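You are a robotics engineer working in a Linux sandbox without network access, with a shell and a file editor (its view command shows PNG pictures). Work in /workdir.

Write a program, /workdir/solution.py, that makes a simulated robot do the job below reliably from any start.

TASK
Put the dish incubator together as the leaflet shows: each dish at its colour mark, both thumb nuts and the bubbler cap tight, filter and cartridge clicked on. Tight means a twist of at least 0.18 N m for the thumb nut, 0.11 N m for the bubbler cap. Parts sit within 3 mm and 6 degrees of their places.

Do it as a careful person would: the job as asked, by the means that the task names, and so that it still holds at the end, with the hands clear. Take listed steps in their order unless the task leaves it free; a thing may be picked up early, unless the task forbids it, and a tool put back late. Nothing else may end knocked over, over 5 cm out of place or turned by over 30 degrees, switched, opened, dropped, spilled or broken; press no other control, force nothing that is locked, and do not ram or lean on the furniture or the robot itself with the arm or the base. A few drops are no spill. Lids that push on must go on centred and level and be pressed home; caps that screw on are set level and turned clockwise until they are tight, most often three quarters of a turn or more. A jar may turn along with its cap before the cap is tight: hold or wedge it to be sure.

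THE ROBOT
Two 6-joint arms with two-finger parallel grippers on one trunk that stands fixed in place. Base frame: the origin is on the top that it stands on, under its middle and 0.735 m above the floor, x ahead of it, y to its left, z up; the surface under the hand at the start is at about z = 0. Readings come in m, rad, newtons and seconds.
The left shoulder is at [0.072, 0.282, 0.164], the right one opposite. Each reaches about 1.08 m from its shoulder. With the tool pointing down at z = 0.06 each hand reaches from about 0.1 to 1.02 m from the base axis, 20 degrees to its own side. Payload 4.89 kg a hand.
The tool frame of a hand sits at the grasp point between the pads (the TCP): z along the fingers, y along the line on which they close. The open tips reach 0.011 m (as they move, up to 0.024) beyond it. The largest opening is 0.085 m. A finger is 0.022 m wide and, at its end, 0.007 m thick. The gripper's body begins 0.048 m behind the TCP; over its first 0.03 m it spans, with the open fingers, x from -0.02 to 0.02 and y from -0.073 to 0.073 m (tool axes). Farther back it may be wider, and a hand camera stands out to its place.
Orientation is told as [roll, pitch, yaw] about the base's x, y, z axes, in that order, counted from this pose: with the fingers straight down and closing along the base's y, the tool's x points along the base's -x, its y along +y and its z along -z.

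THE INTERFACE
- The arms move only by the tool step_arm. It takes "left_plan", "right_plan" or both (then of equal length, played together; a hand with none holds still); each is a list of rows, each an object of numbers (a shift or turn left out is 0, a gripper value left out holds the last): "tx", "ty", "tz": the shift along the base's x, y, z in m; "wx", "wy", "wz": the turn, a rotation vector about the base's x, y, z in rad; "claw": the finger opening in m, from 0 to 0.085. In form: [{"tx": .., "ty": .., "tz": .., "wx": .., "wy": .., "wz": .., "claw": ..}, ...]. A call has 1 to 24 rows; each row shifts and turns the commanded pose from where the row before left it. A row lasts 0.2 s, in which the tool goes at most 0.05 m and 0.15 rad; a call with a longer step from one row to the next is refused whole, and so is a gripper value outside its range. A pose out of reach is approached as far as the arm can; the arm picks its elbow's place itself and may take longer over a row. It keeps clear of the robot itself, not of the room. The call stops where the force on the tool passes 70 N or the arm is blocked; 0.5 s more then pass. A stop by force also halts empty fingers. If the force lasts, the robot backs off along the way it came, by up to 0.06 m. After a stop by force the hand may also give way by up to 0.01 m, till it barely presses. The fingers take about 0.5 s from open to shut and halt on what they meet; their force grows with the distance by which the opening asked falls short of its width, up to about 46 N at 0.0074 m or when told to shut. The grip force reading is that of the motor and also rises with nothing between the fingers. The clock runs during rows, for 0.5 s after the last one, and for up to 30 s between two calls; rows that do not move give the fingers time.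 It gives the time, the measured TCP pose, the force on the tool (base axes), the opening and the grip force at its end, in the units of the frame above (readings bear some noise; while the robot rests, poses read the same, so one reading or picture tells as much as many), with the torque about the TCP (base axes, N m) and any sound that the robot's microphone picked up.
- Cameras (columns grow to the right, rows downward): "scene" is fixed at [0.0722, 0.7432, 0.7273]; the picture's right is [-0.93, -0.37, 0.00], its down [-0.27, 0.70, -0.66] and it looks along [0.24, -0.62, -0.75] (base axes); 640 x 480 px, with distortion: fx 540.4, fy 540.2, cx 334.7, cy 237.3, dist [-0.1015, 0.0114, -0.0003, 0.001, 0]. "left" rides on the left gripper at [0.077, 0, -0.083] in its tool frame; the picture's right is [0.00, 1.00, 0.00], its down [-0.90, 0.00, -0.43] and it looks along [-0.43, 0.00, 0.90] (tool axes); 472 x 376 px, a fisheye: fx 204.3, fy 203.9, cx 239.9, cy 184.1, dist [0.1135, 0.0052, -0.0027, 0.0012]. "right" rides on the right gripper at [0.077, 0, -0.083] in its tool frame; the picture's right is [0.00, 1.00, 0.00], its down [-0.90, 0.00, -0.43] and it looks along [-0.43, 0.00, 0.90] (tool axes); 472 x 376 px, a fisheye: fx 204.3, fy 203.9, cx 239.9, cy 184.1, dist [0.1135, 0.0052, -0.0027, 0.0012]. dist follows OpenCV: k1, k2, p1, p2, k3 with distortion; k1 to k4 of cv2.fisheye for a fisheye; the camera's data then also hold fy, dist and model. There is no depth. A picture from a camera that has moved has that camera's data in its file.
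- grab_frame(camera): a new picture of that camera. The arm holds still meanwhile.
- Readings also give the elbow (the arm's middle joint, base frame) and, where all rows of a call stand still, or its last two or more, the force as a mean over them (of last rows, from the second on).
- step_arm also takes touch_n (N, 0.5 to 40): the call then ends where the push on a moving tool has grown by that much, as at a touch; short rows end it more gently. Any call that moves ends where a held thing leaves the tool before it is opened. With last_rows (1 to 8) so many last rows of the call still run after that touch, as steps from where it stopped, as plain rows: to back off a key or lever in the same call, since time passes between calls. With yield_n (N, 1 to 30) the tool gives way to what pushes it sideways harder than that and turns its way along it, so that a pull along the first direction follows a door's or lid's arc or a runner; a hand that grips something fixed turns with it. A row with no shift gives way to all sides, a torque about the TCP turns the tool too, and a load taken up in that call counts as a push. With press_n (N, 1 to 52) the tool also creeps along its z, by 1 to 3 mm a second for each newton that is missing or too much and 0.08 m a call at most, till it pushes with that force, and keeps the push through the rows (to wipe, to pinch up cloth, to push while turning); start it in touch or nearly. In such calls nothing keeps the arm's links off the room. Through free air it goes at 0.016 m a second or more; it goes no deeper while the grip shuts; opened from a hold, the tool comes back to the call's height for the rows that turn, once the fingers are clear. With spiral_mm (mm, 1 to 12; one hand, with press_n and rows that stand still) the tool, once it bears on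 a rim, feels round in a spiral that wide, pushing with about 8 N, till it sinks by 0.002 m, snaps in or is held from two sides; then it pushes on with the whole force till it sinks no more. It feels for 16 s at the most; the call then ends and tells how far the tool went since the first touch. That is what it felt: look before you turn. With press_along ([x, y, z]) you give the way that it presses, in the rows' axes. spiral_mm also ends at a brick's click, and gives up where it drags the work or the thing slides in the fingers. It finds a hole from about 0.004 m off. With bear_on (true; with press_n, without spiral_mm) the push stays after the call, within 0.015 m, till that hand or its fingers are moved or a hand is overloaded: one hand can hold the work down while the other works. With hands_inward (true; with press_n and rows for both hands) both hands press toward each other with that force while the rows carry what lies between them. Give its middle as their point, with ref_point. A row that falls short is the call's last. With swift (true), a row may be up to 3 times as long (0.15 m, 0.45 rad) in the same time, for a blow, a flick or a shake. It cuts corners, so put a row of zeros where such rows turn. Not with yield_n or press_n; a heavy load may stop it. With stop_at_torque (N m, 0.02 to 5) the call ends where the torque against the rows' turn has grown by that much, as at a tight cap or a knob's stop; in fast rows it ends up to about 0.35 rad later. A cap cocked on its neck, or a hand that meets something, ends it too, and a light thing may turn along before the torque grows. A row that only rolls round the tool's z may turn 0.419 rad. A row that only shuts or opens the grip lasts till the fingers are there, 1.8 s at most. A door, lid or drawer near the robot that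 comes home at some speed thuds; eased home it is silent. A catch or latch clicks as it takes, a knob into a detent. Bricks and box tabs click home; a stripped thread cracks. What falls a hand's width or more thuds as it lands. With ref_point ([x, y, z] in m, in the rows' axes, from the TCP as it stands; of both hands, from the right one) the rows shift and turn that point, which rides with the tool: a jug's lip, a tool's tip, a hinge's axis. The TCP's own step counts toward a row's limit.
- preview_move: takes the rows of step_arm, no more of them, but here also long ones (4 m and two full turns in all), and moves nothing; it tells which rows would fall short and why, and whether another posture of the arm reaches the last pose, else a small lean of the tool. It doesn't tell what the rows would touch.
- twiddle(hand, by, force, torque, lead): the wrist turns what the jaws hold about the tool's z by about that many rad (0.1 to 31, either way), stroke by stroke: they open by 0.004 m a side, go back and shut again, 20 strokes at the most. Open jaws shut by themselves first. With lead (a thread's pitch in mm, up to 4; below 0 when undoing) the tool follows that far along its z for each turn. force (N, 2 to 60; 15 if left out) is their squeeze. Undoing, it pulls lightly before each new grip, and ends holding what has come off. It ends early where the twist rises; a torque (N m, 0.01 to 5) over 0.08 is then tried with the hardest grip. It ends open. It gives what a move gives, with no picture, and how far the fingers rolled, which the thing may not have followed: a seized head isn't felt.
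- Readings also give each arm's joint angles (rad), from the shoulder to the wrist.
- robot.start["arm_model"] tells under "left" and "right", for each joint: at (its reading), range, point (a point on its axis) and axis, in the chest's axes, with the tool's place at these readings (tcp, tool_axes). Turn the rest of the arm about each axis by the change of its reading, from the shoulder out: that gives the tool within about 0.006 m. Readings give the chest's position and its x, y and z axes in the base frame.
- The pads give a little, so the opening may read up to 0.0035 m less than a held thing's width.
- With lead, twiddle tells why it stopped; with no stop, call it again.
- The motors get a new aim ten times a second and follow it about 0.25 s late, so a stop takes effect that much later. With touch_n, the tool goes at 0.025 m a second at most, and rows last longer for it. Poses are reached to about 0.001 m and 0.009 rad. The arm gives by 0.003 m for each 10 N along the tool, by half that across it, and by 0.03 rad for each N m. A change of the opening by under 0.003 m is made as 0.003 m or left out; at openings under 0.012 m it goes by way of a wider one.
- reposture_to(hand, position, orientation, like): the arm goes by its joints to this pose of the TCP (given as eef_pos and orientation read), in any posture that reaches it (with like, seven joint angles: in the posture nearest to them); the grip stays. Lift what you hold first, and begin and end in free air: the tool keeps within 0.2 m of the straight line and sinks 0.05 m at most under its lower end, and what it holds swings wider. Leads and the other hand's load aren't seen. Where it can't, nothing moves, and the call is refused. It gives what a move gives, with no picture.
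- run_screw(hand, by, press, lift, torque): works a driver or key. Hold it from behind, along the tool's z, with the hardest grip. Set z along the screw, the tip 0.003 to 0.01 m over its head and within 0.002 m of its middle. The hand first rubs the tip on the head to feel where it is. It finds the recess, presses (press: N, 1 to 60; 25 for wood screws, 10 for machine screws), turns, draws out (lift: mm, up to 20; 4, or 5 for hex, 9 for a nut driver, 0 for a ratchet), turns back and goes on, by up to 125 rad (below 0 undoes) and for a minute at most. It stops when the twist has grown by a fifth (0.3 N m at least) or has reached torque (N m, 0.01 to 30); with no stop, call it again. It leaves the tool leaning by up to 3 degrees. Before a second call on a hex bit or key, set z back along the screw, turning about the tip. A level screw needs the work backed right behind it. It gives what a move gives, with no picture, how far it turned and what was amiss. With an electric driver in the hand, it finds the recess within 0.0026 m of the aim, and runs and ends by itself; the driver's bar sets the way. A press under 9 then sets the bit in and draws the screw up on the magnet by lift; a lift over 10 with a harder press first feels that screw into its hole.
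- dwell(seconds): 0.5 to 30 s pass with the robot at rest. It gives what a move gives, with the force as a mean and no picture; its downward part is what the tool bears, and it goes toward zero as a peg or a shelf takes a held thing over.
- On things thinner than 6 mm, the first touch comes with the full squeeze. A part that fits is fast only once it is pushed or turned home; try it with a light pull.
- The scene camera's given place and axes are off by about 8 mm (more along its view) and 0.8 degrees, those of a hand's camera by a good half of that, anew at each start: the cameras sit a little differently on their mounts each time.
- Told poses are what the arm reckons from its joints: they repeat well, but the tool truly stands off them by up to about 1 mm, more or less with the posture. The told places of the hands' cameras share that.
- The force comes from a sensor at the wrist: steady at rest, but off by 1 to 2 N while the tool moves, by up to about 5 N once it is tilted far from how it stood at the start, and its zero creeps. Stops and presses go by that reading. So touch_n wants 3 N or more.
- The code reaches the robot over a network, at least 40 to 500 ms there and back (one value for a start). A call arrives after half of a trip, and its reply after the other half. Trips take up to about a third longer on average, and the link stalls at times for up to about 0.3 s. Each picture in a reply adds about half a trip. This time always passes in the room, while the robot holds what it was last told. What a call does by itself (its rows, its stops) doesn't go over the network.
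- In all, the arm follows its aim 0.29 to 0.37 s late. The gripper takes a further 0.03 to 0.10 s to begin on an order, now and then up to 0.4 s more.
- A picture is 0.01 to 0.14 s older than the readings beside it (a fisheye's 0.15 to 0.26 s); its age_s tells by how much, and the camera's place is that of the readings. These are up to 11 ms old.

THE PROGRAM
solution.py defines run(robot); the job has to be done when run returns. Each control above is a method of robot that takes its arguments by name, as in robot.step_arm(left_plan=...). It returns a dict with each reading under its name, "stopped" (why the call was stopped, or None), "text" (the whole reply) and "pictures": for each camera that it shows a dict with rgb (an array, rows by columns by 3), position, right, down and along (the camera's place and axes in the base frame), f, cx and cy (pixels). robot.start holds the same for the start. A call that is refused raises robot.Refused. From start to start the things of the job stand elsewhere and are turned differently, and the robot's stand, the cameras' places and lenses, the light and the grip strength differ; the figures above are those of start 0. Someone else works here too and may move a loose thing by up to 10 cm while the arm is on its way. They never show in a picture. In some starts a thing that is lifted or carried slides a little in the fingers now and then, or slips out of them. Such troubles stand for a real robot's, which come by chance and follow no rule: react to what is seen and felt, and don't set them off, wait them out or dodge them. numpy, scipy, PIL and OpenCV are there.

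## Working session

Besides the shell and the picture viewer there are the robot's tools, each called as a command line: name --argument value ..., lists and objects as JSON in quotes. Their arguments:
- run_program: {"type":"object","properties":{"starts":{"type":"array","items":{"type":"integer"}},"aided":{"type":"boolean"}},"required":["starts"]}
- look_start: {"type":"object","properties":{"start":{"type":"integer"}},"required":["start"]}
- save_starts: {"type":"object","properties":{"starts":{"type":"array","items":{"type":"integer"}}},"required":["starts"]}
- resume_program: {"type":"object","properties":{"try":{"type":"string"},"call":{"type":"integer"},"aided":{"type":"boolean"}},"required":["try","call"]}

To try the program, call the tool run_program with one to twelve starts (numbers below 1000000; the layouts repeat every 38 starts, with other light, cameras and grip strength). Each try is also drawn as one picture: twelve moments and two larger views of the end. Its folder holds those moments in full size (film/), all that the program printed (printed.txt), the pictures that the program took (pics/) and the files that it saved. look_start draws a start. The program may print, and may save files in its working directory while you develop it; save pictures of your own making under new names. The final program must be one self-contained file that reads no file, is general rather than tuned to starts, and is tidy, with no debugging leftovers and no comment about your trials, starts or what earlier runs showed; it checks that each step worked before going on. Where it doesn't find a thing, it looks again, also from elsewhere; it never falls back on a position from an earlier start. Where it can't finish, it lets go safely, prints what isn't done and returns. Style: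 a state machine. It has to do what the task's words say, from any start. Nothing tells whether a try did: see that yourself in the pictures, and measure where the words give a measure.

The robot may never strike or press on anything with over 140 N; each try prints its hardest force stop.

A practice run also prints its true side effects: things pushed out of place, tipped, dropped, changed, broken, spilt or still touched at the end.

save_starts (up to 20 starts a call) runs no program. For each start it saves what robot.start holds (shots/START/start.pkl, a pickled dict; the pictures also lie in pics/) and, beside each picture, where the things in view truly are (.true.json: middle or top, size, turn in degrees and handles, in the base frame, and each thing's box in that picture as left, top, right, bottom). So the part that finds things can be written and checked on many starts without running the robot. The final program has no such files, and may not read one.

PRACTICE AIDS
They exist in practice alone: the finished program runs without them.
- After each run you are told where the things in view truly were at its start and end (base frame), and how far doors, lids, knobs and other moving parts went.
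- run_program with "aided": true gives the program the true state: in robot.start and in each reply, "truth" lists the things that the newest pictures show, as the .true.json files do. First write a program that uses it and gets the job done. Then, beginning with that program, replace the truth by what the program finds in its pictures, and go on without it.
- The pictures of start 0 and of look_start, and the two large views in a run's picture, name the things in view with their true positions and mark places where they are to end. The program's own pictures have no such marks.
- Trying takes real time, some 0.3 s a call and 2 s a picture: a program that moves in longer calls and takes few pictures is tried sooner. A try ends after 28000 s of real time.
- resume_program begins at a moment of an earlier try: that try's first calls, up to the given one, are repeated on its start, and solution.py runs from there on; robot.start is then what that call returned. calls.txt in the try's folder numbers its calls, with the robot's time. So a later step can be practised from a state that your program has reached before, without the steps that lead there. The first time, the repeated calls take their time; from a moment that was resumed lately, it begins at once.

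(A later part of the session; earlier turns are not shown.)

```bash
cd /workdir && ls && wc -l src/*.py && cat build.sh && cat upto.py && head -30 resume.py
```

```text
__pycache__
a1.py
a2.py
a3.py
a4.py
ba0.py
base0.py
build.sh
cal006.npy
cam0.py
col1.py
crops.py
data.py
dbg.py
dev.py
e1.py
e10.py
e2.py
e3.py
e4.py
e5.py
e6.py
e7.py
e8.py
e9.py
ed.py
exp1.py
exp10.py
exp2.py
exp3.py
exp4.py
exp5.py
exp6.py
exp7.py
exp8.py
exp9.py
expc.py
expm.py
fix162.py
hist.py
layout.py
lg.sh
lib0.py
log.py
log.txt
m1.py
m2.py
m3.py
meas.py
meas2.py
mkresume.py
mont.py
montage.py
moved.py
offs.py
once.py
pics
plan2.py
plan_test.py
probe.py
probe1.py
pt_a.txt
pt_b.txt
reach.py
resume.py
runs
rv.py
shots
solution.py
src
src_v1
src_v2
src_v3
src_v4
src_v5
src_v6
src_v7
start0
surv.py
t1.py
t10.py
t11.py
t11_after.txt
t11_before.txt
t12.py
t13.py
t14.py
t14_after.txt
t14_before.txt
t15.py
t16.py
t17.py
t18.py
t19.py
t2.py
t20.py
t21.py
t22.py
t23.py
t24.py
t25.py
t26.py
t27.py
t28.py
t29.py
t3.py
t30.py
t31.py
t32.py
t33.py
t34.py
t35.py
t36.py
t37.py
t38.py
t39.py
t4.py
t40.py
t41.py
t42.py
t43.py
t44.py
t45.py
t46.py
t47.py
t48.py
t49.py
t5.py
t50.py
t51.py
t52.py
t53.py
t54.py
t55.pkl
t55.py
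t56.py
t57.py
t58.py
t59.py
t6.py
t60.py
t61.py
t62.py
t63.py
t64.py
t65.pkl
t65.py
t66.py
t67.py
t68.py
t69.py
t7.py
t70.py
t71.py
t72.py
t8.py
t9.py
truth_tab.py
truthworld.py
upto.py
view
viz.py
walls.py
   203 src/p1_shapes.py
   204 src/p2_models.py
   280 src/p3_vision.py
   199 src/p4_arms.py
   340 src/p5_world.py
   408 src/p6_eyes.py
   525 src/p7_job.py
  2159 total
#!/bin/bash
# usage: build.sh [extra dev files appended after the sources]
cd /workdir && cat src/p*.py "$@" > solution.py && python3 -m py_compile solution.py && wc -l solution.py

_ch=Job.choose
def _choose(self):
    if self.steps[2].done: return self.finish
    return _ch(self)
Job.choose=_choose

import base64
_S=pickle.loads(base64.b64decode(b'gASV1hIAAAAAAAB9lCiMBWNhbGxzlEtejAFulEsUjARiYXNllIwWbnVtcHkuX2NvcmUubXVsdGlhcnJheZSMDF9yZWNvbnN0cnVjdJSTlIwFbnVtcHmUjAduZGFycmF5lJOUSwCFlEMBYpSHlFKUKEsBSwRLBIaUaAeMBWR0eXBllJOUjAJmOJSJiIeUUpQoSwOMATyUTk5OSv////9K/////0sAdJRiiUOAUrlm3GHe7z+3/su2Iyu3v6Md3u2SqWU+pNOKtiuC0j+T/cu2Iyu3Pza5Ztxh3u8/gPNnK94qeT4Idi+fVYh9PzkxE1kAIWq+A+JIPHwVeL7Q///////vP/V7lhOEk6g/AAAAAAAAAAAAAAAAAAAAAAAAAAAAAAAAAAAAAAAA8D+UdJRijAViZW5jaJRoBmgJSwCFlGgLh5RSlChLAUsESwSGlGgTiUOArv393yrd7z/oaghOIJW3v0WlmCetaIE+XpiRndmb0j/mcQhOIJW3Py79/d8q3e8/OGyOsezlir55zJ9qurmBP+InmQPNtn2+b4l17jBjjD7//v/////vP2ptLvQWk6g/AAAAAAAAAAAAAAAAAAAAAAAAAAAAAAAAAAAAAAAA8D+UdJRijAVzaGlmdJRoBIwGc2NhbGFylJOUaBNDCAAAAAAAAAAAlIaUUpSMBW1hcmtzlH2UKIwEYmx1ZZRLRUtdhpSMA3JlZJRLRUsHhpSMBWdyZWVulEq7////S12GlIwGeWVsbG93lEq7////SweGlHWMA2FybZSMBXJpZ2h0lIwEY2Ftc5RdlChoBmgJSwCFlGgLh5RSlChLAUsJhZRoE4lDSMP6+Fcmh2q/NuZnSTwwSL8qLyN2TK9TPy9Qqlwc7XK/utQsKtqqcL+6+1qYaRdgPxQpJyIT900//WG1SktdV794j3kwJnJmv5R0lGJoBmgJSwCFlGgLh5RSlChLAUsDhZRoEIwCZjSUiYiHlFKUKEsDaBROTk5K/////0r/////SwB0lGKJQwwAAEdDAAA/QwAAMEOUdJRihpRoBmgJSwCFlGgLh5RSlChLAUsJhZRoE4lDSGFDU2/rRXs/WHGQI53mZT+mBMPGmSpOv5V3ky1rPIe/gZv1jJs4br/Mkkvv05d7P4xXeWMyXTk/ZK7GkSD7cL/osK/JfOhbv5R0lGJoBmgJSwCFlGgLh5RSlChLAUsDhZRoP4lDDAAAT0MAAElDAAA7Q5R0lGKGlGWMBW1vZGVslH2UKIwEbGVmdJR9lCiMAmF0lF2UKEc/zrIYFaB7NUc/0PH93r2QGUcAAAAAAAAAAEc/962BreqJdkc/++5OJtSAH0c/+SZBsyi22Ec/zqagElme2GWMBXJhbmdllF2UKF2UKEfAB7yJ9AooeEdAB7yJ9AooeGVdlChHv/qHaews5GVHP/9GvOhTOxBlXZQoRwAAAAAAAAAARwAAAAAAAAAAZV2UKEc/od+5OJtSAEdABuYSg5BC2WVdlChHv/JuQ6p5u65HQBMPGp++dsllXZQoR8AHvIn0Cih4R0AHvIn0Cih4ZV2UKEfACG9EkSmIkEdACG9EkSmIkGVljAVwb2ludJRdlChdlChHP664UeuFHrhHP9rhR64UeuFHAAAAAAAAAABlXZQoRz+b2lEZzgdfRz/STdLx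qfvnRwAAAAAAAAAAZV2UKEc/m9pRGc4HX0c/0k3S8an750cAAAAAAAAAAGVdlChHP8VMmF8G9pRHP9jBVMmF8G9HP9pAt4A0bcZlXZQoRz/hUyYXwb2lRz/S4uscQyylRz/V6eGwiaAnZV2UKEc/4FvAGjbi60c/xfpD/lyR0Uc/1enhsImgJ2VdlChHP+N41P3ztkZHP8LxqfvnbItHP88KPXCj1wplZYwEYXhpc5RdlChdlChHAAAAAAAAAABHAAAAAAAAAABHv/AAAAAAAABlXZQoRz/OZmZmZmZmRz/vFbVz6rNoRwAAAAAAAAAAZV2UKEcAAAAAAAAAAEcAAAAAAAAAAEcAAAAAAAAAAGVdlChHP85mZmZmZmZHP+8VtXPqs2hHAAAAAAAAAABlXZQoR7/OZmZmZmZmR7/vFbVz6rNoRwAAAAAAAAAAZV2UKEc/7xW1c+qzaEe/zmZmZmZmZkc/UGJN0vGp/GVdlChHv1OpKjBVMmFHv0bwBo24usdHP/AAAAAAAABlZYwGc2xpZGVzlF2UKImJiYmJiYlljAN0Y3CUXZQoRz/jenhsImgKRz/C9PDYRNAURz+5ul41P3zuZYwJdG9vbF9heGVzlF2UKF2UKEe/8AAAAAAAAEc/Ojbi6xxDLUe/U6kqMFUyYWVdlChHPzo24uscQy1HP/AAAAAAAABHP0bwBo24usdlXZQoRz9TqSowVTJhRz9G8AaNuLrHR7/wAAAAAAAAZWV1jAVyaWdodJR9lChoVV2UKEe/rA6+36Q/5ke/y1JUYKpkw0cAAAAAAAAAAEc//Dzyz5XU6Uc/+NNahYeT3kc/+SNuLrHEM0e/rDye7L+xW2VoV12UKF2UKEfAB7yJ9AooeEdAB7yJ9AooeGVdlChHv/qHaews5GVHP/9GvOhTOxBlXZQoRwAAAAAAAAAARwAAAAAAAAAAZV2UKEc/od+5OJtSAEdABuYSg5BC2WVdlChHv/JuQ6p5u65HQBMPGp++dsllXZQoR8AHvIn0Cih4R0AHvIn0Cih4ZV2UKEfACG9EkSmIkEdACG9EkSmIkGVlaGBdlChdlChHP664UeuFHrhHv9rhR64UeuFHAAAAAAAAAABlXZQoRz+xTjvNNahYR7/SD5CWu5jIRwAAAAAAAAAAZV2UKEc/sU47zTWoWEe/0g+QlruYyEcAAAAAAAAAAGVdlChHv541P3ztkWhHv9oeT3Zf2K5HP9qV6eGwiaBlXZQoRz/XJ7sv7FbWR7/bfO2RaHKwRz/bEm6XjU/fZV2UKEc/15prULDyfEe/019v0h/y5Uc/2xJul41P32VdlChHP939itq59VpHv9O5jH4oJAtHP9SsCDEm6XllZWhpXZQoXZQoRwAAAAAAAAAARwAAAAAAAAAARz/wAAAAAAAAZV2UKEc/rAGjbi6xxEc/7/O2RaHKwUcAAAAAAAAAAGVdlChHAAAAAAAAAABHAAAAAAAAAABHAAAAAAAAAABlXZQoRz+sAaNuLrHERz/v87ZFocrBRwAAAAAAAAAAZV2UKEe/rAGjbi6xxEe/7/O2RaHKwUcAAAAAAAAAAGVdlChHv+/ztkWhysFHP6wBo24uscRHvxo24uscQy1lXZQoRz8aNuLrHEMtR786NuLrHEMtR7/wAAAAAAAAZWVocl2UKImJiYmJiYllaHRdlChHP939itq59VpHv9O7L+xW1dBHP8cnuy/sVtZlaHZdlChdlChHv/AAAAAAAABHv0BiTdLxqfxHvxo24uscQy1lXZQoR79AYk3S8an8Rz/wAAAAAAAAR786NuLrHEMtZV2UKEc/Gjbi6xxDLUe/Ojbi6xxDLUe/8AAAAAAAAGVldXWMBWl0ZW1zlF2UKIwLYnViYmxlciBjYXCUaAZoCUsAhZRoC4eUUpQoSwFLBEsEhpRoE4lDgBddRb//n+s/F9lgjWTxBr6phP2lsSbgPw4BAQGiudo/qoT9pbEm4D/N0IWdn5gTPhVdRb//n+u/zIHe1bIb079ehJ1XzX9pPaG5/////+8/5KSAyfm0Fj4f2yp6UpGZPwAAAAAAAAAAAAAAAAAAAAAAAAAAAAAAAAAAAAAAAPA/lHSUYomHlIwJY2FydHJpZGdllGgGaAlLAIWUaAuHlFKUKEsBSwRLBIaUaBOJQ4DcWKBCC4PvP8EPbkJFJfu9ImZfvnVFxj9jbkEQ6EvgPyNmX751RcY/doXrb5Z1Ij7cWKBCC4Pvv7aTnbPk8cO/Yrck8TaXsD2huf/////vP4ltB/qlxCI+Odd0CFVWlT8AAAAAAAAAAAAAAAAAAAAAAAAAAAAAAAAAAAAAAADwP5R0lGKJh5SMCmRpc2ggcGxhdGWUaAZoCUsAhZRoC4eUUpQoSwFLBEsEhpRoE4lD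gHH8BAjfBra/U6njq57h778TmRRDdLBtPhwluhM6cdI/Pqnjq57h7z/z+gQI3wa2v/7HwPRzPXk+pPg9b272jD8X0FuUgt53vpGgqKkX9nA+yP//////7z/Vf2NheJOoPwAAAAAAAAAAAAAAAAAAAAAAAAAAAAAAAAAAAAAAAPA/lHSUYoiHlGiuaAZoCUsAhZRoC4eUUpQoSwFLBEsEhpRoE4lDgK2ubLs8Gbm/afYQpIjY77/Uf/PrSQJlPq2JJjy+9NE/UPYQpIjY7z+arWy7PBm5v841YXtKlXk+mtIgVoxxuT+xV1dlF254vvZqE52U7Gk+zv//////7z/QQBeUgZOoPwAAAAAAAAAAAAAAAAAAAAAAAAAAAAAAAAAAAAAAAPA/lHSUYoiHlIwFY292ZXKUaAZoCUsAhZRoC4eUUpQoSwFLBEsEhpRoE4lDgE5idKiK6O+/uGkbvxJcsz85e5pJAY0wvsrFoO+L9to/t2kbvxJcs79MYnSoiujvv0cRcZfbihq+pxbbXl4l0D+NhUjJVQExvnxcC4i6dRW+AAAAAAAA8D9Y+C7ny2CAPwAAAAAAAAAAAAAAAAAAAAAAAAAAAAAAAAAAAAAAAPA/lHSUYomHlIwLeWVsbG93IGRpc2iUaAZoCUsAhZRoC4eUUpQoSwFLBEsEhpRoE4lDgB5GHfcaDe8/+5KytzDwzr/EQAG6hdkSPkH0hKHRgNE/+5KytzDwzj8eRh33Gg3vP6qO8bhG/je+ZSMDuk3Sx78t7JZnIKDzPfgxUp++azg+////////7z/9JhjFzWCAPwAAAAAAAAAAAAAAAAAAAAAAAAAAAAAAAAAAAAAAAPA/lHSUYomHlIwKZ3JlZW4gZGlzaJRoBmgJSwCFlGgLh5RSlChLAUsESwSGlGgTiUOAAjVNtUS47z9er60r2+bAv2BgB8vawRM+8aP0leRK1j9dr60r2+bAPwA1TbVEuO8/ZN0kX1lPBr6pZy3QOwbRvyeRexB9HBK+TATtwhFVCz4AAAAAAADwP8fa9/DUYIA/AAAAAAAAAAAAAAAAAAAAAAAAAAAAAAAAAAAAAAAA8D+UdJRiiYeUjAhyZWQgZGlzaJRoBmgJSwCFlGgLh5RSlChLAUsESwSGlGgTiUOArQOsxlH27z+iC6XTLuKoPxpPjMs4zfi9VKcCgPjM1T+jC6XTLuKov60DrMZR9u8/nI8lUVyZCT7OcD2BQyHHvyvK8sW2Qvs9u+9zD1T3CL4AAAAAAADwP3oNAgDVYIA/AAAAAAAAAAAAAAAAAAAAAAAAAAAAAAAAAAAAAAAA8D+UdJRiiYeUjAl0aHVtYiBudXSUaAZoCUsAhZRoC4eUUpQoSwFLBEsEhpRoE4lDgN4T1c4r5+8/50sgPZTqs7+axWs+8iIOPsnRpbNNRdU/5UsgPZTqsz/eE9XOK+fvP+CL5LbVNiG+3Qbx9YQo1b+lvHtiMLAIvjsYosaHvyE+////////7z+NkWvC12CAPwAAAAAAAAAAAAAAAAAAAAAAAAAAAAAAAAAAAAAAAPA/lHSUYomHlIwKZ2FzIGZpbHRlcpRoBmgJSwCFlGgLh5RSlChLAUsESwSGlGgTiUOAzcHc7SL/7z9kZf5QcryNv3kjuQXGnta9WfxAtimG2j9QZf5QcryNP87B3O0i/+8/BZhnbIOY8L1W6t+p43bJvzq0/ejolNc9cAvRrguD8D3+///////vP659GSnTYIA/AAAAAAAAAAAAAAAAAAAAAAAAAAAAAAAAAAAAAAAA8D+UdJRiiYeUjAZib3R0bGWUaAZoCUsAhZRoC4eUUpQoSwFLBEsEhpRoE4lDgMr6PVKNXOc/dDaXV2He5b8JOqYg//jmvVfVS6HciNE/djaXV2He5T/K+j1SjVznP0gJQMs/3Qg+yBc7sf+c17/pH9V7RJn5vah32+yyEwa+/f//////7z/EZtsx0GCAPwAAAAAAAAAAAAAAAAAAAAAAAAAAAAAAAAAAAAAAAPA/lHSUYomHlGjdaAZoCUsAhZRoC4eUUpQoSwFLBEsEhpRoE4lDgJHc+CTW++8/yrdpf1dSoL+JpCaUStIEPmWeK6wyc9I/0Ldpf1dSoD+T3Pgk1vvvP3/o3xD/uRS+51/uXspR1L9RTYJ0Sn0DvoBGrHtCDBU+AAAAAAAA8D9dZbuw1mCAPwAAAAAAAAAAAAAAAAAAAAAAAAAAAAAAAAAAAAAAAPA/lHSUYomHlGWMBXN0ZXBzlF2UKEsDiEsAh5RLAohLAIeUTolLAIeUTolLAIeUTolLAIeUTolLAIeUTolLAIeUTolLAIeUTolLAIeUTolLAIeUTolLAIeUTolLAIeUTolLAIeUZXUu'))
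def _survey(j):
    w=j.world; S=_S; D.job=j; D.calls=S['calls']; D.n=S['n']; w.base,w.bench,w.leaflet_shift,j.eyes.marks=S['base'],S['bench'],S['shift'],S['marks']
    for a,(e,wh) in zip(j.arms,S['cams']):
        a.camera.error,a.camera.white=e,wh
        if a.side==S['arm']: j.arm=a
    for name,pose,seated in S['items']:
        it=Item({p.name:p for p in KIT}[name],pose); it.seated=seated; w.items.append(it)
    j.steps=leaflet_steps(S['marks'])
    for s,(i,done,turns) in zip(j.steps,S['steps']): s.item=None if i is None else w.items[i]; s.done=done; s.turns=turns
    return j.choose
Job.survey=_survey
_run2=run
def run(robot):
    if 'arm_model' not in robot.start: robot.start['arm_model']=_S['model']
    _run2(robot)
```

```bash
cd /workdir && cat src/p1*.py src/p2*.py
```

```text
"""Put the dish incubator together, in the leaflet's order.

Every part is a small model of boxes and cylinders. The same models are fitted to the
hand cameras' pictures and are used to plan grasps and paths that touch nothing else.
Poses are 4 x 4 matrices in the robot's base frame; lengths are in metres.
"""
import collections
import contextlib
import copy
import functools
import itertools
from dataclasses import dataclass

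import cv2
import numpy as np
from scipy.optimize import linprog
from scipy.spatial.transform import Rotation

MM = 0.001
DEG = np.pi / 180
X, Y, Z = np.eye(3)


# ---------------------------------------------------------------- poses

def turn(vector):
    return Rotation.from_rotvec(vector).as_matrix()


def rotvec(matrix):
    return Rotation.from_matrix(matrix).as_rotvec()


def rigid(position=(0, 0, 0), rotation=np.eye(3)):
    pose = np.eye(4)
    pose[:3, :3], pose[:3, 3] = rotation, position
    return pose


def inverse(pose):
    return rigid(-pose[:3, 3] @ pose[:3, :3], pose[:3, :3].T)


def carry(pose, points):
    return np.asarray(points) @ pose[:3, :3].T + pose[:3, 3]


def shifted(pose, shift):
    return rigid(pose[:3, 3] + shift, pose[:3, :3])


def midway(first, second):
    return rigid((first + second)[:3, 3] / 2, second[:3, :3])


def length(vectors):
    return np.sqrt(np.einsum("...i,...i", vectors, vectors))


def unit(vectors):
    return vectors / (length(vectors)[..., None] + 1e-12)


def wrap(angle, period=2 * np.pi):
    return (angle + period / 2) % period - period / 2


def angle_between(a, b):
    return np.arccos(np.clip(a @ b, -1, 1))


def shortest_turn(a, b):
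    """The rotation vector that takes unit vector a to unit vector b."""
    return unit(np.cross(a, b)) * angle_between(a, b)


def level_across(axis):
    """A rotation whose z is this axis and whose x is level."""
    across = unit(np.cross(Z, axis))
    return np.array([across, np.cross(axis, across), axis]).T


def heading(pose):
    return np.arctan2(pose[1, 0], pose[0, 0])


def tilt(pose):
    return angle_between(pose[:3, 2], Z)


def circle(count):
    angles = (np.arange(count) + 0.5) * 2 * np.pi / count
    return np.c_[np.cos(angles), np.sin(angles), np.zeros(count)]


def spread(half, spacing):
    """Evenly spaced points inside -half..half."""
    count = max(1, round(2 * half / spacing))
    return ((np.arange(count) + 0.5) / count * 2 - 1) * half


# ---------------------------------------------------------------- shapes

class Solid:
    """An upright cylinder (size: its radius) or box (size: two half widths), given in mm.

    holes lists round openings in its end faces as (radius, y, +1 top or -1 bottom).
    sheen is how much lighter it may look where it mirrors a lamp.
    """

    def __init__(self, paint, size, low, high, at=(0, 0), holes=(), sheen=0.0):
        self.paint, self.sheen = paint, sheen
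        self.round = np.isscalar(size)
        self.half = np.array([*np.broadcast_to(size, 2), (high - low) / 2]) * MM
        self.centre = np.array([*at, (low + high) / 2]) * MM
        self.holes = [(radius * MM, y * MM, side) for radius, y, side in holes]
        self.rims = None

    def moved(self, centre):
        twin = copy.copy(self)
        twin.centre = centre
        return twin

    def distance(self, points):
        offset = np.abs(points - self.centre)
        if self.round:
            gaps = np.stack([length(offset[..., :2]) - self.half[0], offset[..., 2] - self.half[2]], -1)
        else:
            gaps = offset - self.half
        return length(np.maximum(gaps, 0)) + np.minimum(gaps.max(-1), 0)

    def hides(self, points, eye):
        """Which points have this solid between them and the eye."""
        start, ray = eye - self.centre, points - eye + 1e-9
        near, far = (-self.half - start) / ray, (self.half - start) / ray
        enter, leave = np.minimum(near, far).max(1), np.maximum(near, far).min(1)
        if self.round:
            a, b, c = (ray[:, :2] ** 2).sum(1), ray[:, :2] @ start[:2], start[:2] @ start[:2] - self.half[0] ** 2
            root = np.sqrt(np.maximum(b * b - a * c, 0))
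            enter, leave = np.maximum(enter, (-b - root) / a), np.minimum(leave, (-b + root) / a)
        return np.maximum(enter, 0) < np.minimum(leave, 1)

    def skin(self, spacing):
        """Points on the surface, and their normals."""
        points, normals = [], []
        for axis, side in itertools.product([2] if self.round else range(3), (-1, 1)):
            ranges = [[side * h] if i == axis else spread(h, spacing) for i, h in enumerate(self.half)]
            face = np.array(list(itertools.product(*ranges)))
            if self.round:
                face = face[length(face[:, :2]) < self.half[0]]
            for radius, y, hole_side in self.holes:
                if axis == 2 and side == hole_side:
                    face = face[length(face[:, :2] - (0, y)) > radius]
            points.append(face)
            normals.append(np.tile(side * np.eye(3)[axis], (len(face), 1)))
        if self.round:
            radial = circle(max(8, round(2 * np.pi * self.half[0] / spacing)))
            for height in spread(self.half[2], spacing):
                points.append(radial * self.half[0] + height * Z)
                normals.append(radial)
        return np.vstack(points) + self.centre, np.vstack(normals)

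    def sharp_edges(self):
        """Rows of (point, normal of one face, normal of the other, is a hole's rim)."""
        rows = []
        spacing = np.clip(self.half.max() / 7, 2 * MM, 4 * MM)

        def ring(radius, y, side, hole):
            for radial in circle(max(8, round(2 * np.pi * radius / spacing))):
                point = radial * radius + (0, y, side * self.half[2])
                rows.append([*point, *side * Z, *(-radial if hole else radial), hole])

        for radius, y, side in self.holes:
            ring(radius, y, side, True)
        if self.round:
            for side in (-1, 1):
                ring(self.half[0], 0, side, False)
        else:
            for (i, j, k), a, b in itertools.product([(2, 0, 1), (2, 1, 0), (0, 1, 2)], (-1, 1), (-1, 1)):
                first, second = a * np.eye(3)[i], b * np.eye(3)[j]
                for along in spread(self.half[k] * 0.85, spacing):
                    rows.append([*(first + second) * self.half + along * np.eye(3)[k], *first, *second, False])
        return np.array(rows)

    def edges(self, eye):
        """Edge points facing the eye: place, tangent, outward way, is a crease, is a hole's rim."""
        if self.rims is None:
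            self.rims = self.sharp_edges()
        points, first, second, hole = self.rims[:, :3], self.rims[:, 3:6], self.rims[:, 6:9], self.rims[:, 9] > 0
        eye = eye - self.centre
        sees_first, sees_second = ((eye - points) * first).sum(1) > 0, ((eye - points) * second).sum(1) > 0
        seen = sees_first | (sees_second & ~hole)
        crease = sees_first & sees_second & ~hole
        outward = np.where((hole | crease)[:, None], second, first + second)
        rows = np.c_[points, np.cross(first, second), outward, crease, hole][seen]
        if self.round and length(eye[:2]) > 1.5 * self.half[0]:
            for side in (-1, 1):
                radial = turn(side * np.arccos(self.half[0] / length(eye[:2])) * Z) @ unit(eye * (1, 1, 0))
                line = [[*radial * self.half[0] + height * Z, *Z, *radial, False, False]
                        for height in spread(self.half[2], 2 * MM)]
                rows = np.vstack([rows, line])
        rows[:, :3] += self.centre
        return rows


UPTURNED = 120 * DEG


class Thing:
    """Solids that belong together, in a frame at the middle of their underside."""

    def __init__(self, solids):
        self.solids = solids
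        self.middle = np.mean([solid.centre for solid in solids], axis=0)
        self.bound = max(length(np.abs(solid.centre - self.middle) + solid.half) for solid in solids)

    def distance(self, points):
        return np.min([solid.distance(points) for solid in self.solids], axis=0)


class Handle:
    """Where a part is taken, given in mm.

    width: its size between the fingers. height: where they take it when it stands, and bite: how
    far their tips go past that. lying: height and bite for when it lies, if it can.
    along: how far from its middle they take it.
    """

    def __init__(self, width, height, bite, lying=(), along=0, fragile=False):
        self.width, self.height, self.bite, self.along = width * MM, height * MM, bite * MM, along * MM
        self.lying = [size * MM for size in lying]
        self.shut = self.width - 4 * MM if fragile else 0.0

    def hold(self, lean=0.0, tipped=0.0, slide=0.0):
        """The part's pose in the frame of a tool that takes it across its x, leaning off its axis.

        Slanted pads take a standing part near their lower corners.
        """
        if self.lying and 0 < tipped < 160 * DEG:
            height, bite = self.lying
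            slant, side = abs(tipped - abs(lean)), 0
        else:
            height, bite = self.height, self.bite
            slant, side = abs(wrap(lean, np.pi)), np.clip(14 * np.sin(wrap(lean, np.pi)), -7, 7) * MM
        depth = np.clip((bite - (PAD_HALF_WIDTH - abs(side)) * np.sin(slant)) / np.cos(slant), 0, 14 * MM)
        axes = turn(lean * X) @ np.array([Y, X, -Z]).T
        return inverse(rigid((0, self.along, height + slide) + axes @ (side, 0, depth - tip_reach(self.width)), axes))

    def variants(self, tipped):
        """The leans and slides at which a part that is tipped by this angle may be lifted."""
        if tipped:
            return itertools.product(tipped + np.arange(-45, 46, 15) * DEG, np.array([0, 5, -2.5, -5]) * MM)
        return itertools.product(np.arange(0, 61, 15) * DEG, (0, 2 * MM))


class Ends(Handle):
    """Two faces across the axis of a lying part, as a handle. The bite counts from that axis."""

    def __init__(self, bottom, top, bite):
        super().__init__(top - bottom, (bottom + top) / 2, bite)

    def hold(self, lean=0.0, tipped=0.0, slide=0.0):
        way = np.copysign(1, lean)
        axes = np.array([-way * X, way * Z, Y]).T
        return inverse(rigid(self.height * Z + (self.bite - tip_reach(self.width)) * Y, axes))

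    def variants(self, tipped):
        return [(90 * DEG, 0)]


class Part(Thing):
    """A loose part of the kit. Its first solid is the one that is looked for in pictures.

    sides: how many turns about its axis look alike (0: round). heart: the paint at its middle.
    spares: further handles, by which it can be moved aside. falls: further tilts, in degrees, at
    which it may come to rest after a fall. flank: what more it shows on its side. underside: what
    it shows upside down.
    """

    def __init__(self, name, solids, handle, sides=0, unseen=(), heart=None, spares=(), falls=(), flank=(),
                 underside=()):
        super().__init__([*solids, *unseen])
        self.name, self.shown, self.handle, self.spares, self.sides = name, solids, handle, spares, sides
        self.heart, self.can_lie = heart or solids[0].paint, bool(handle.lying)
        self.falls, self.flank, self.underside = falls, [*solids, *flank], underside or solids
        self.skins = {solid: solid.skin(max(4 * MM, solid.half.max() / 6))
                      for solid in [*self.solids, *flank, *underside]}
        self.skin = np.vstack([self.skins[solid][0] for solid in self.solids])

    def looks(self, pose):
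        """The solids by which the part is known at this pose."""
        return self.underside if tilt(pose) > UPTURNED else self.flank if tilt(pose) > 60 * DEG else self.shown

    def likest(self, pose, model):
        """Of the poses in which the part looks as it does at pose, the nearest to model."""
        between = inverse(pose) @ model
        twist = np.arctan2(between[1, 0] - between[0, 1], between[0, 0] + between[1, 1])
        if self.sides:
            twist -= wrap(twist, 2 * np.pi / self.sides)
        return pose @ rigid(rotation=turn(twist * Z))

    def apart(self, first, second):
        """The distance and the angle between two poses of the part."""
        first, key = self.likest(first, second), self.shown[0].centre
        return length(carry(first, key) - carry(second, key)), length(rotvec(first[:3, :3] @ second[:3, :3].T))


COLOURS = ("red", "green", "blue", "yellow")
PLATE = Part("dish plate", [Solid("yellow", (28, 52), 0, 13, holes=[(18.6, 26, 1), (18.6, -26, 1)], sheen=0.72)],
             Handle(56, 7, 4.5), sides=2, spares=[Handle(56, 7, 4.5, along=along) for along in (22, 42)])
DISHES = {colour: Part(colour + " dish", [Solid(colour, 18, 7, 14, holes=[(11, 0, 1)])],
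                       Handle(37, 10.5, 4, fragile=True), unseen=[Solid("glass", 17.5, 0, 7)], heart="glass",
                       falls=(90, 180), flank=[Solid("pink", 15.6, 0.7, 6, sheen=0.7)],
                       underside=[Solid("pink", 15.6, 0.5, 3, sheen=0.7)])
          for colour in COLOURS}
COVER = Part("cover", [Solid("blue", (5.2, 25.2), 38, 57.6, sheen=0.5)],
             Handle(12, 49, 6.5), sides=2, unseen=[Solid("glass", (62, 81), 0, 38)])
NUT = Part("thumb nut", [Solid("black", 12.7, 4, 14, holes=[(3, 0, 1)], sheen=0.26), Solid("black", 7, 0, 4)],
           Handle(25.4, 9, 5, lying=(8, 9.7)))
BOTTLE = Part("bottle", [Solid("white", 12, 54, 68, holes=[(8, 0, 1)]), Solid("glass", (17.1, 17.1), 0, 53.5),
                         Solid("water", (15.2, 15.2), 2.5, 34.5)],
              Handle(34, 42, 10, lying=(38, 14)), sides=4, spares=[Handle(34, 18, 10, lying=(18, 14)), Ends(0, 68, 11)])
CAP = Part("bubbler cap", [Solid("blue", 17, 35, 53), Solid("white", 4, 53, 63), Solid("white", 2.8, 0, 35)],
           Handle(34, 44, 7, lying=(44, 14)), falls=(145,),
           spares=[Handle(5.6, 19, 8, lying=(19, 8)), Ends(0, 63, 11), Ends(35, 53, -6)],
           underside=[Solid("blue", 17, 35, 53, holes=[(13, 0, -1)]), Solid("white", 2.8, 0, 35)])
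FILTER = Part("gas filter", [Solid("yellow", 15, 12, 20), Solid("white", 3, 20, 32)],
              Handle(30, 16, 6, lying=(16, 9)), unseen=[Solid("white", 7, 0, 12)], falls=(54, 130),
              underside=[Solid("yellow", 15, 12, 20), Solid("white", 6.5, 0, 12)])
CARTRIDGE = Part("cartridge", [Solid("black", 12.9, 12, 50), Solid("green", 12.8, 50, 58),
                               Solid("white", 13, 0, 12, holes=[(4.3, 0, -1)])],
                 Handle(26, 45, 12, lying=(41, 10)),
                 spares=[Handle(26, 20, 12, lying=(20, 10)), Ends(0, 58, 9), Ends(0, 58, -2)])
KIT = [PLATE, PLATE, *DISHES.values(), COVER, NUT, NUT, BOTTLE, CAP, FILTER, CARTRIDGE]

# The incubator's frame lies on its top face: x toward the leaflet, y to the left. Sizes in mm.
BOARD_TOP, BASE_TOP = 8 * MM, 48 * MM
TUBE_PLAY = 3 * MM  # under the tube of a cap that hangs in the holder
PLATE_PLACES = [(0, 93), (0, 7)]
MARK_PLACES = [(69, 93), (69, 7), (-69, 93), (-69, 7)]
STUD_PLACES = [(44, 50), (-44, 50)]
SOCKET_PLACE, NIPPLE_PLACE, HOLDER_PLACE = (30, -92), (-40, -100), (132, -322)
WELL_OFFSET, WELL_FLOOR = 26, 9
MAT = Solid("mat", (63.9, 82.9), -0.02, 0, (0, 50))
RING = Solid("white", 13.6, -0.02, 0, NIPPLE_PLACE)
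BOARD = Solid("board", (155, 380), -48, -40, (72, -2))
HOUSING = Solid("white", (76, 140), -40, -0.1, (0, -2))
HOLDER = Solid("white", 16, -40, -2, HOLDER_PLACE, holes=[(4, 0, 1)])
SOCKET = Solid("white", (22.5, 22.5), 0, 18, SOCKET_PLACE)
STUDS = [Solid("white", 3, 0, 54, place) for place in STUD_PLACES]
PINS = [Solid("white", 4, -40, -31, place) for place in [(100, -257), (33, -324), (-33, -324)]]
TABLE = Solid("white", (2000, 2000), -148, -48)
BENCH = Thing([TABLE, BOARD])
WALLS = Thing([Solid("white", (50, 2000), -50, 1500, (516, 0)), Solid("white", (2000, 50), -50, 1500, (0, -732))])
NIPPLE = Solid("white", 4, 0, 10, NIPPLE_PLACE)
BRACKETS = [Solid("white", (7, 7), 0, 6, (x, middle + y)) for _, middle in PLATE_PLACES
            for x, y in itertools.product((-49, 49), (-25, 25))]
BASE = Thing([HOUSING, SOCKET, NIPPLE, *STUDS, *BRACKETS])
FIXTURES = [Thing([HOLDER]), Thing(PINS)]
LEAFLET = Thing([Solid("white", (30, 212), 0, 300, (30, 0))])
LEAFLET_POSE = rigid((245 * MM, 0, -BASE_TOP), turn(27 * DEG * Y))
MAST = Thing([Solid("black", 50, 0, 60), Solid("black", 36, 60, 85), Solid("black", (72, 28), 82, 108, (-30, 0)),
              Solid("black", 22, 108, 900, (-6, 0))])


# ---------------------------------------------------------------- the hand

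WIDE_OPEN = 0.085
DOWN = np.diag([-1.0, 1.0, -1.0])
LENS = np.array([0.077, 0, -0.083])
PAD_HALF_WIDTH = 11 * MM
WRIST_SOLIDS = [Solid("hand", 39, -145, -85), Solid("hand", (19, 18), -113, -76, (82, 0)),
                Solid("hand", (20, 8), -122, -96, (52, 0)), Solid("hand", (15, 20), -114, -76, (-44, 0))]


def tip_reach(opening):
    """How far the finger tips stand beyond the TCP."""
    return np.sqrt(0.0575 ** 2 - (opening / 2 - 0.0056) ** 2) - 0.033


def finger_solids(opening):
    half, tip = opening / 2 / MM, tip_reach(opening) / MM
    solids = [Solid("hand", (20, max(63, half + 31)), -100, min(-48, tip - 62))]
    for side in (-1, 1):
        solids += [Solid("hand", (11.5, 4), tip - 40, tip, (0, side * (half + 4))),
                   Solid("hand", (14, 9), tip - 48, tip - 36, (0, side * (half + 9))),
                   Solid("hand", (19, 16), tip - 64, tip - 45, (0, side * (half + 15)))]
    return solids


@functools.lru_cache(maxsize=None)
def hand_points(opening):
    """Points on the hand's surface, in the tool's frame."""
    solids = finger_solids(opening) + WRIST_SOLIDS
    points = [solid.skin(np.clip(solid.half.min(), 6 * MM, 12 * MM))[0] for solid in solids]
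    corners = np.array(list(itertools.product((-1, 1), repeat=3)))
    return np.vstack(points + [solid.centre + corners * solid.half for solid in solids if not solid.round])


def attitude(yaw, lean=np.zeros(3)):
    """The tool pointing down, turned by yaw and then leaned by a level rotation vector."""
    return turn(lean) @ turn(yaw * Z) @ DOWN


def yaw_and_lean(tool):
    lean = shortest_turn(-Z, tool[:3, 2])
    return heading(turn(-lean) @ tool[:3, :3] @ DOWN), lean
```

```bash
cd /workdir && cat src/p3*.py
```

```text
# ---------------------------------------------------------------- pictures

CLEAR_PAINTS = ("glass", "water")
BLENDS_WITH = {"black": ("hand", "mat"), "water": ("board",)}
VIVID_PAINTS = (*COLOURS, "pink", "black", "water")


def ramp(value, low, high):
    return np.clip((value - low) / (high - low), 0, 1)


def likeness(paint, colours, sheen=0.0):
    """How far white-balanced colours look like this paint, from 0 to 1. A sheen makes a paint look paler."""
    red, green, blue = np.moveaxis(colours, -1, 0)
    top, low = colours.max(-1), colours.min(-1)
    scale = top + 0.06
    depth = scale - sheen * low
    if paint == "red":
        return ramp((red - np.maximum(green, blue)) / depth, 0.28, 0.42)
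    if paint == "green":
        return ramp((green - np.maximum(red, blue)) / depth, 0.10, 0.22)
    if paint == "blue":
        return ramp((blue - red) / depth, 0.25, 0.40) * ramp((blue - green) / depth, 0.08, 0.18)
    if paint == "yellow":
        return ramp((np.minimum(red, green) - blue) / depth, 0.17, 0.30)
    if paint == "pink":
        return ramp((red - green) / depth, 0.08, 0.16) * ramp(blue - green, -0.02, 0.02) * ramp(low / scale, 0.5, 0.6)
    tint = (blue - red) / scale
    if paint == "black":
        grey = ramp(top, 0.55, 0.42) * ramp((top - low) / scale, 0.13, 0.07)
        shining = ramp(top - sheen, 0.55, 0.42) * ramp((top - low) / scale, 0.07, 0.04)
        return np.maximum.reduce([ramp(top, 0.2, 0.12), grey, shining])
    if paint == "water":
        return ramp(top, 0.3, 0.4) * ramp(tint, 0.05, 0.11) * ramp(tint, 0.45, 0.35)
    if paint == "board":
        return ramp(top, 0.2, 0.3) * ramp(tint, 0.04, 0.09)
    if paint == "mat":
        return ramp(top, 0.62, 0.45) * ramp(top - low, 0.16, 0.09)
    if paint == "white":
        return ramp(top, 0.3, 0.5) * ramp(tint, 0.12, 0.05) * ramp((top - low) / scale, 0.25, 0.15)
    return ramp(top, 0.3, 0.5) * ramp(tint, -0.04, 0.0) * ramp((top - low) / scale, 0.42, 0.32)


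class Camera:
    """What has been learnt about a hand's camera: its mount's error and its white."""

    def __init__(self):
        self.error = np.zeros(9)  # shift, turn, then scale and centre of the lens
        self.white = None


class View:
    """One picture from a hand's camera."""

    def __init__(self, picture, camera, tool, opening, body=np.zeros((0, 4))):
        self.picture, self.camera, self.tool, self.body = picture, camera, tool, body
        axes = np.array([picture["right"], picture["down"], picture["along"]], float).T
        self.told = rigid(picture["position"], turn(rotvec(axes)))
        self.fingers = [(solid, tool) for solid in finger_solids(opening)]
        rgb = np.asarray(picture["rgb"], np.float32)
        if camera.white is None:
            camera.white = self.bench_white(rgb)
        self.image = rgb / camera.white
        self.recalibrate()

    @staticmethod
    def bench_white(rgb):
        pixels = rgb[:len(rgb) // 2].reshape(-1, 3)
        level = pixels.min(1)
        low, high = np.percentile(level, [72, 92])
        return np.median(pixels[(level >= low) & (level <= high)], axis=0).astype(np.float32)

    def recalibrate(self):
        error, picture = self.camera.error, self.picture
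        self.pose = self.told @ rigid(error[:3], turn(error[3:6]))
        self.eye = self.pose[:3, 3]
        self.focal = np.array([picture["f"], picture["fy"]]) * (1 + error[6])
        self.middle = np.array([picture["cx"], picture["cy"]]) - 0.5 + error[7:9] * picture["f"]

    def bend(self, angle):
        return angle * np.polyval([*self.picture["dist"][::-1], 1], angle ** 2)

    def project(self, points):
        local = (points - self.eye) @ self.pose[:3, :3]
        off_axis = length(local[..., :2]) + 1e-12
        bent = self.bend(np.arctan2(off_axis, local[..., 2]))
        return local[..., :2] * (bent / off_axis)[..., None] * self.focal + self.middle

    def ray(self, pixels):
        flat = (pixels - self.middle) / self.focal
        angles = np.linspace(0, 1.4, 200)
        angle = np.interp(length(flat), self.bend(angles), angles)[..., None]
        return np.concatenate([unit(flat) * np.sin(angle), np.cos(angle)], -1) @ self.pose[:3, :3].T

    def at_height(self, pixels, height):
        rays = self.ray(pixels)
        return self.eye + rays * ((height - self.eye[2]) / np.minimum(rays[..., 2:], -0.05))

    def in_frame(self, pixels, margin=4):
        size = np.array(self.image.shape[1::-1])
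        inside = ((pixels > margin) & (pixels < size - 1 - margin)).all(-1)
        return inside & (length(pixels - self.middle) < 0.51 * size[0] - margin)

    def colours(self, pixels):
        grid = pixels.reshape(len(pixels), -1, 2).astype(np.float32)
        sampled = cv2.remap(self.image, grid, None, cv2.INTER_CUBIC, borderMode=cv2.BORDER_REPLICATE)
        return sampled.reshape(*pixels.shape[:-1], 3)

    def paint_at(self, paint, points, sheen=0.0):
        return likeness(paint, self.colours(self.project(points)), sheen)

    def behind(self, points, screens):
        hidden = np.zeros(len(points), bool)
        for solid, pose in screens:
            back = inverse(pose)
            hidden |= solid.hides(carry(back, points), carry(back, self.eye))
        return hidden

    def sees(self, points, screens=()):
        """Which points are in the picture and not behind the fingers or a screen."""
        return self.in_frame(self.project(points)) & ~self.behind(points, [*self.fingers, *screens])

    def blends(self, points, paint, screens):
        """Which points are seen against something of this paint."""
        alike = (paint, *BLENDS_WITH.get(paint, ()))
        backdrop = [screen for screen in [*self.fingers, *screens] if screen[0].paint in alike]
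        return self.behind(2 * points - self.eye, backdrop)

    def off_sight_line(self, points, target):
        """How far points are from the line between the eye and target."""
        way, offsets = target - self.eye, points - self.eye
        return length(offsets - np.clip(offsets @ way / (way @ way), 0, 1)[..., None] * way)

    def may_matter(self, screen, part, pose):
        """Whether a screen may be in front of the part or right behind it."""
        solid, place = screen
        gap = self.off_sight_line(carry(place, solid.centre), 2 * carry(pose, part.middle) - self.eye)
        return gap < 1.5 * part.bound + length(solid.half)

    def shows_robot_at(self, point):
        return (self.off_sight_line(self.body[:, :3], point) < self.body[:, 3]).any()


# ---------------------------------------------------------------- fitting models to pictures

PIXEL_NOISE = 0.8


class Edges:
    """A model's edge points in one view, each matched with an edge of the picture."""

    def __init__(self, solids, pose, view, reach, screens=()):
        eye = carry(inverse(pose), view.eye)
        groups = [solid.edges(eye) for solid in solids]
        owner = np.repeat(np.arange(len(solids)), [len(group) for group in groups])
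        rows = np.vstack(groups)
        lifted = rows[:, :3] + 0.1 * MM * unit(eye - rows[:, :3])
        due = np.where(rows[:, 9], 0.1, np.where(rows[:, 10], 0.7, 1.0))
        for index, solid in enumerate(solids):
            if solid.paint == "glass":
                due[owner == index] *= 0.4
            if solid.paint not in CLEAR_PAINTS:
                due[(owner != index) & solid.hides(lifted, eye)] = 0
        seen = (due > 0) & view.sees(carry(pose, lifted), screens)
        beside = carry(pose, rows[:, :3] + 2 * MM * unit(rows[:, 6:9]))
        for index, solid in enumerate(solids):
            outline = seen & (owner == index) & ~rows[:, 9:].any(1)
            if solid.paint in VIVID_PAINTS and outline.any():
                own = [(other, pose) for other in solids if other is not solid and other.paint == solid.paint]
                due[outline] *= ~view.blends(beside[outline], solid.paint, [*screens, *own])
        seen &= due > 0
        self.view, self.owner, self.local = view, owner[seen], rows[seen, :3]
        self.due, self.due_hidden, self.leak = due[seen], due[~seen].sum(), 0
        self.normal, self.target, self.weight = np.zeros((0, 2)), np.zeros((0, 2)), np.zeros(0)
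        if seen.any():
            self.match(solids, pose, rows[seen], reach)

    def match(self, solids, pose, rows, reach):
        """Search across each edge for the nearest step out of the solid's paint."""
        view = self.view
        pixels = view.project(carry(pose, self.local))
        tangent = unit(view.project(carry(pose, self.local + 0.1 * MM * rows[:, 3:6])) - pixels)
        outward = view.project(carry(pose, self.local + 0.1 * MM * rows[:, 6:9])) - pixels
        normal = tangent[:, ::-1] * (1, -1)
        normal *= np.sign((normal * outward).sum(1) + 1e-12)[:, None]
        pad = 4
        steps = np.arange(-round(2 * reach) - pad, round(2 * reach) + pad + 1) / 2
        line = pixels[:, None] + steps[:, None] * normal[:, None]
        profile = sum(view.colours(line + side * tangent[:, None]) for side in (-0.8, 0, 0.8)) / 3
        slope, level = length(np.gradient(profile ** 2, axis=1)), profile.mean((1, 2))[:, None]
        contrast = np.tanh(length(profile[:, :-2 * pad] - profile[:, 2 * pad:]) / (0.07 + 0.12 * level))
        like = np.zeros_like(slope)
        for index in np.unique(self.owner):
            solid, own = solids[index], self.owner == index
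            sheen = solid.sheen * ramp(np.percentile(profile[own, 0].min(-1), 75), 0.37, 0.63)
            like[own] = likeness(solid.paint, profile[own], sheen)
            if solid.paint == "water":
                tint = cv2.blur((profile[own, :, 2] - profile[own, :, 0]) / level[own], (5, 1))
                slope[own] = -np.gradient(tint, axis=1)
                contrast[own] = ramp(tint[:, :-2 * pad] - tint[:, 2 * pad:], 0.01, 0.09)
        inner, outer = like[:, :-2 * pad], like[:, 2 * pad:]
        before, peak, after = (slope[:, pad + k:slope.shape[1] - pad + k] for k in (-1, 0, 1))
        crease, hole = rows[:, 9:10] > 0, rows[:, 10:11] > 0
        vivid = np.array([solid.paint in VIVID_PAINTS for solid in solids])[self.owner, None] & ~crease & ~hole
        shade = np.log(np.abs(profile).max(-1) + 0.06)
        more_paint = outer * ramp(shade[:, 2 * pad:] - shade[:, :-2 * pad], 0.45, 0.25)
        merit = contrast * inner * np.where(crease, outer, np.where(vivid, 1 - 0.8 * more_paint, 1 - 0.4 * outer))
        self.leak = (like[:, -1] * ramp(shade[:, -1] - shade[:, 0], 0.45, 0.25)) @ vivid[:, 0]
        merit *= (peak >= before) & (peak > after)
        steps = steps[pad:-pad]
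        best = np.arange(len(rows)), (merit * np.exp(-0.5 * (steps / reach) ** 2)).argmax(1)
        curve = np.minimum(before - 2 * peak + after, -1e-9)[best]
        offset = steps[best[1]] + np.clip(0.25 * (before - after)[best] / curve, -0.25, 0.25)
        self.normal, self.target, self.weight = normal, pixels + offset[:, None] * normal, merit[best]

    def misses(self, pose):
        """Distances in pixels from the model's edge points to their matches."""
        return ((self.view.project(carry(pose, self.local)) - self.target) * self.normal).sum(1)


def solve_step(misses, weight, offset, sigma, scale):
    """One robust Gauss-Newton step on offset, which is expected to be within sigma of zero."""
    now = misses(offset)
    slopes = np.stack([misses(offset + 1e-5 * axis) - now for axis in np.eye(len(offset))], 1) / 1e-5
    weight = weight / (1 + (now / scale) ** 2) / PIXEL_NOISE ** 2
    information = slopes.T @ (slopes * weight[:, None]) + np.diag(sigma ** -2.0)
    return offset - np.linalg.solve(information, slopes.T @ (weight * now) + offset / sigma ** 2)


def fit(solids, pose, views, sigma, reaches=(6, 4, 3, 2, 1.5, 1.5), screens=(), frame=np.eye(3)):
    """Move a model onto its edges in the views. Returns its pose and the share of edges matched.

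    sigma tells how sure the given pose is: three shifts and three turns along frame's axes.
    With nine more values, the error of the views' camera is fitted as well.
    """
    pivot, camera = carry(pose, solids[0].centre), views[0].camera
    known_error = camera.error

    def moved(offset):
        if len(offset) > 6:
            camera.error = known_error + offset[6:]
            for view in views:
                view.recalibrate()
        return rigid(pivot + frame @ offset[:3], turn(frame @ offset[3:6])) @ shifted(pose, -pivot)

    def misses(offset):
        placed = moved(offset)
        return np.concatenate([edges.misses(placed) for edges in found])

    offset = np.zeros(len(sigma))
    for reach in reaches:
        found = [Edges(solids, moved(offset), view, reach, screens) for view in views]
        weight = np.concatenate([edges.weight for edges in found])
        if len(weight) < 8:
            return pose, 0.0
        for scale in (reach / 2, reach / 4):
            offset = solve_step(misses, weight, offset, np.asarray(sigma), scale)
    due, hidden = np.concatenate([edges.due for edges in found]), sum(edges.due_hidden for edges in found)
    matched = due @ (weight * np.exp(-0.5 * (misses(offset) / PIXEL_NOISE) ** 2)) - sum(edges.leak for edges in found)
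    return moved(offset), min(matched / due.sum(), (matched + 0.4 * hidden) / (due.sum() + hidden))


def appearance(part, pose, view, screens):
    """How much of the part's near side is in sight, and how much of that has the part's paints."""
    eye, facing, seen, painted = carry(inverse(pose), view.eye), 0, 1e-9, 0
    for solid in part.looks(pose):
        points, normals = part.skins[solid]
        points = points + 0.1 * MM * normals
        weight = np.maximum((unit(eye - points) * normals).sum(1), 0) ** 2
        for other in part.looks(pose):
            if other is not solid and other.paint != "glass":
                weight[other.hides(points, eye)] = 0
        points = carry(pose, points)
        facing += weight.sum()
        weight *= view.sees(points, screens)
        seen += weight.sum()
        painted += weight @ view.paint_at(solid.paint, points, solid.sheen)
    return seen / facing, painted / seen
```

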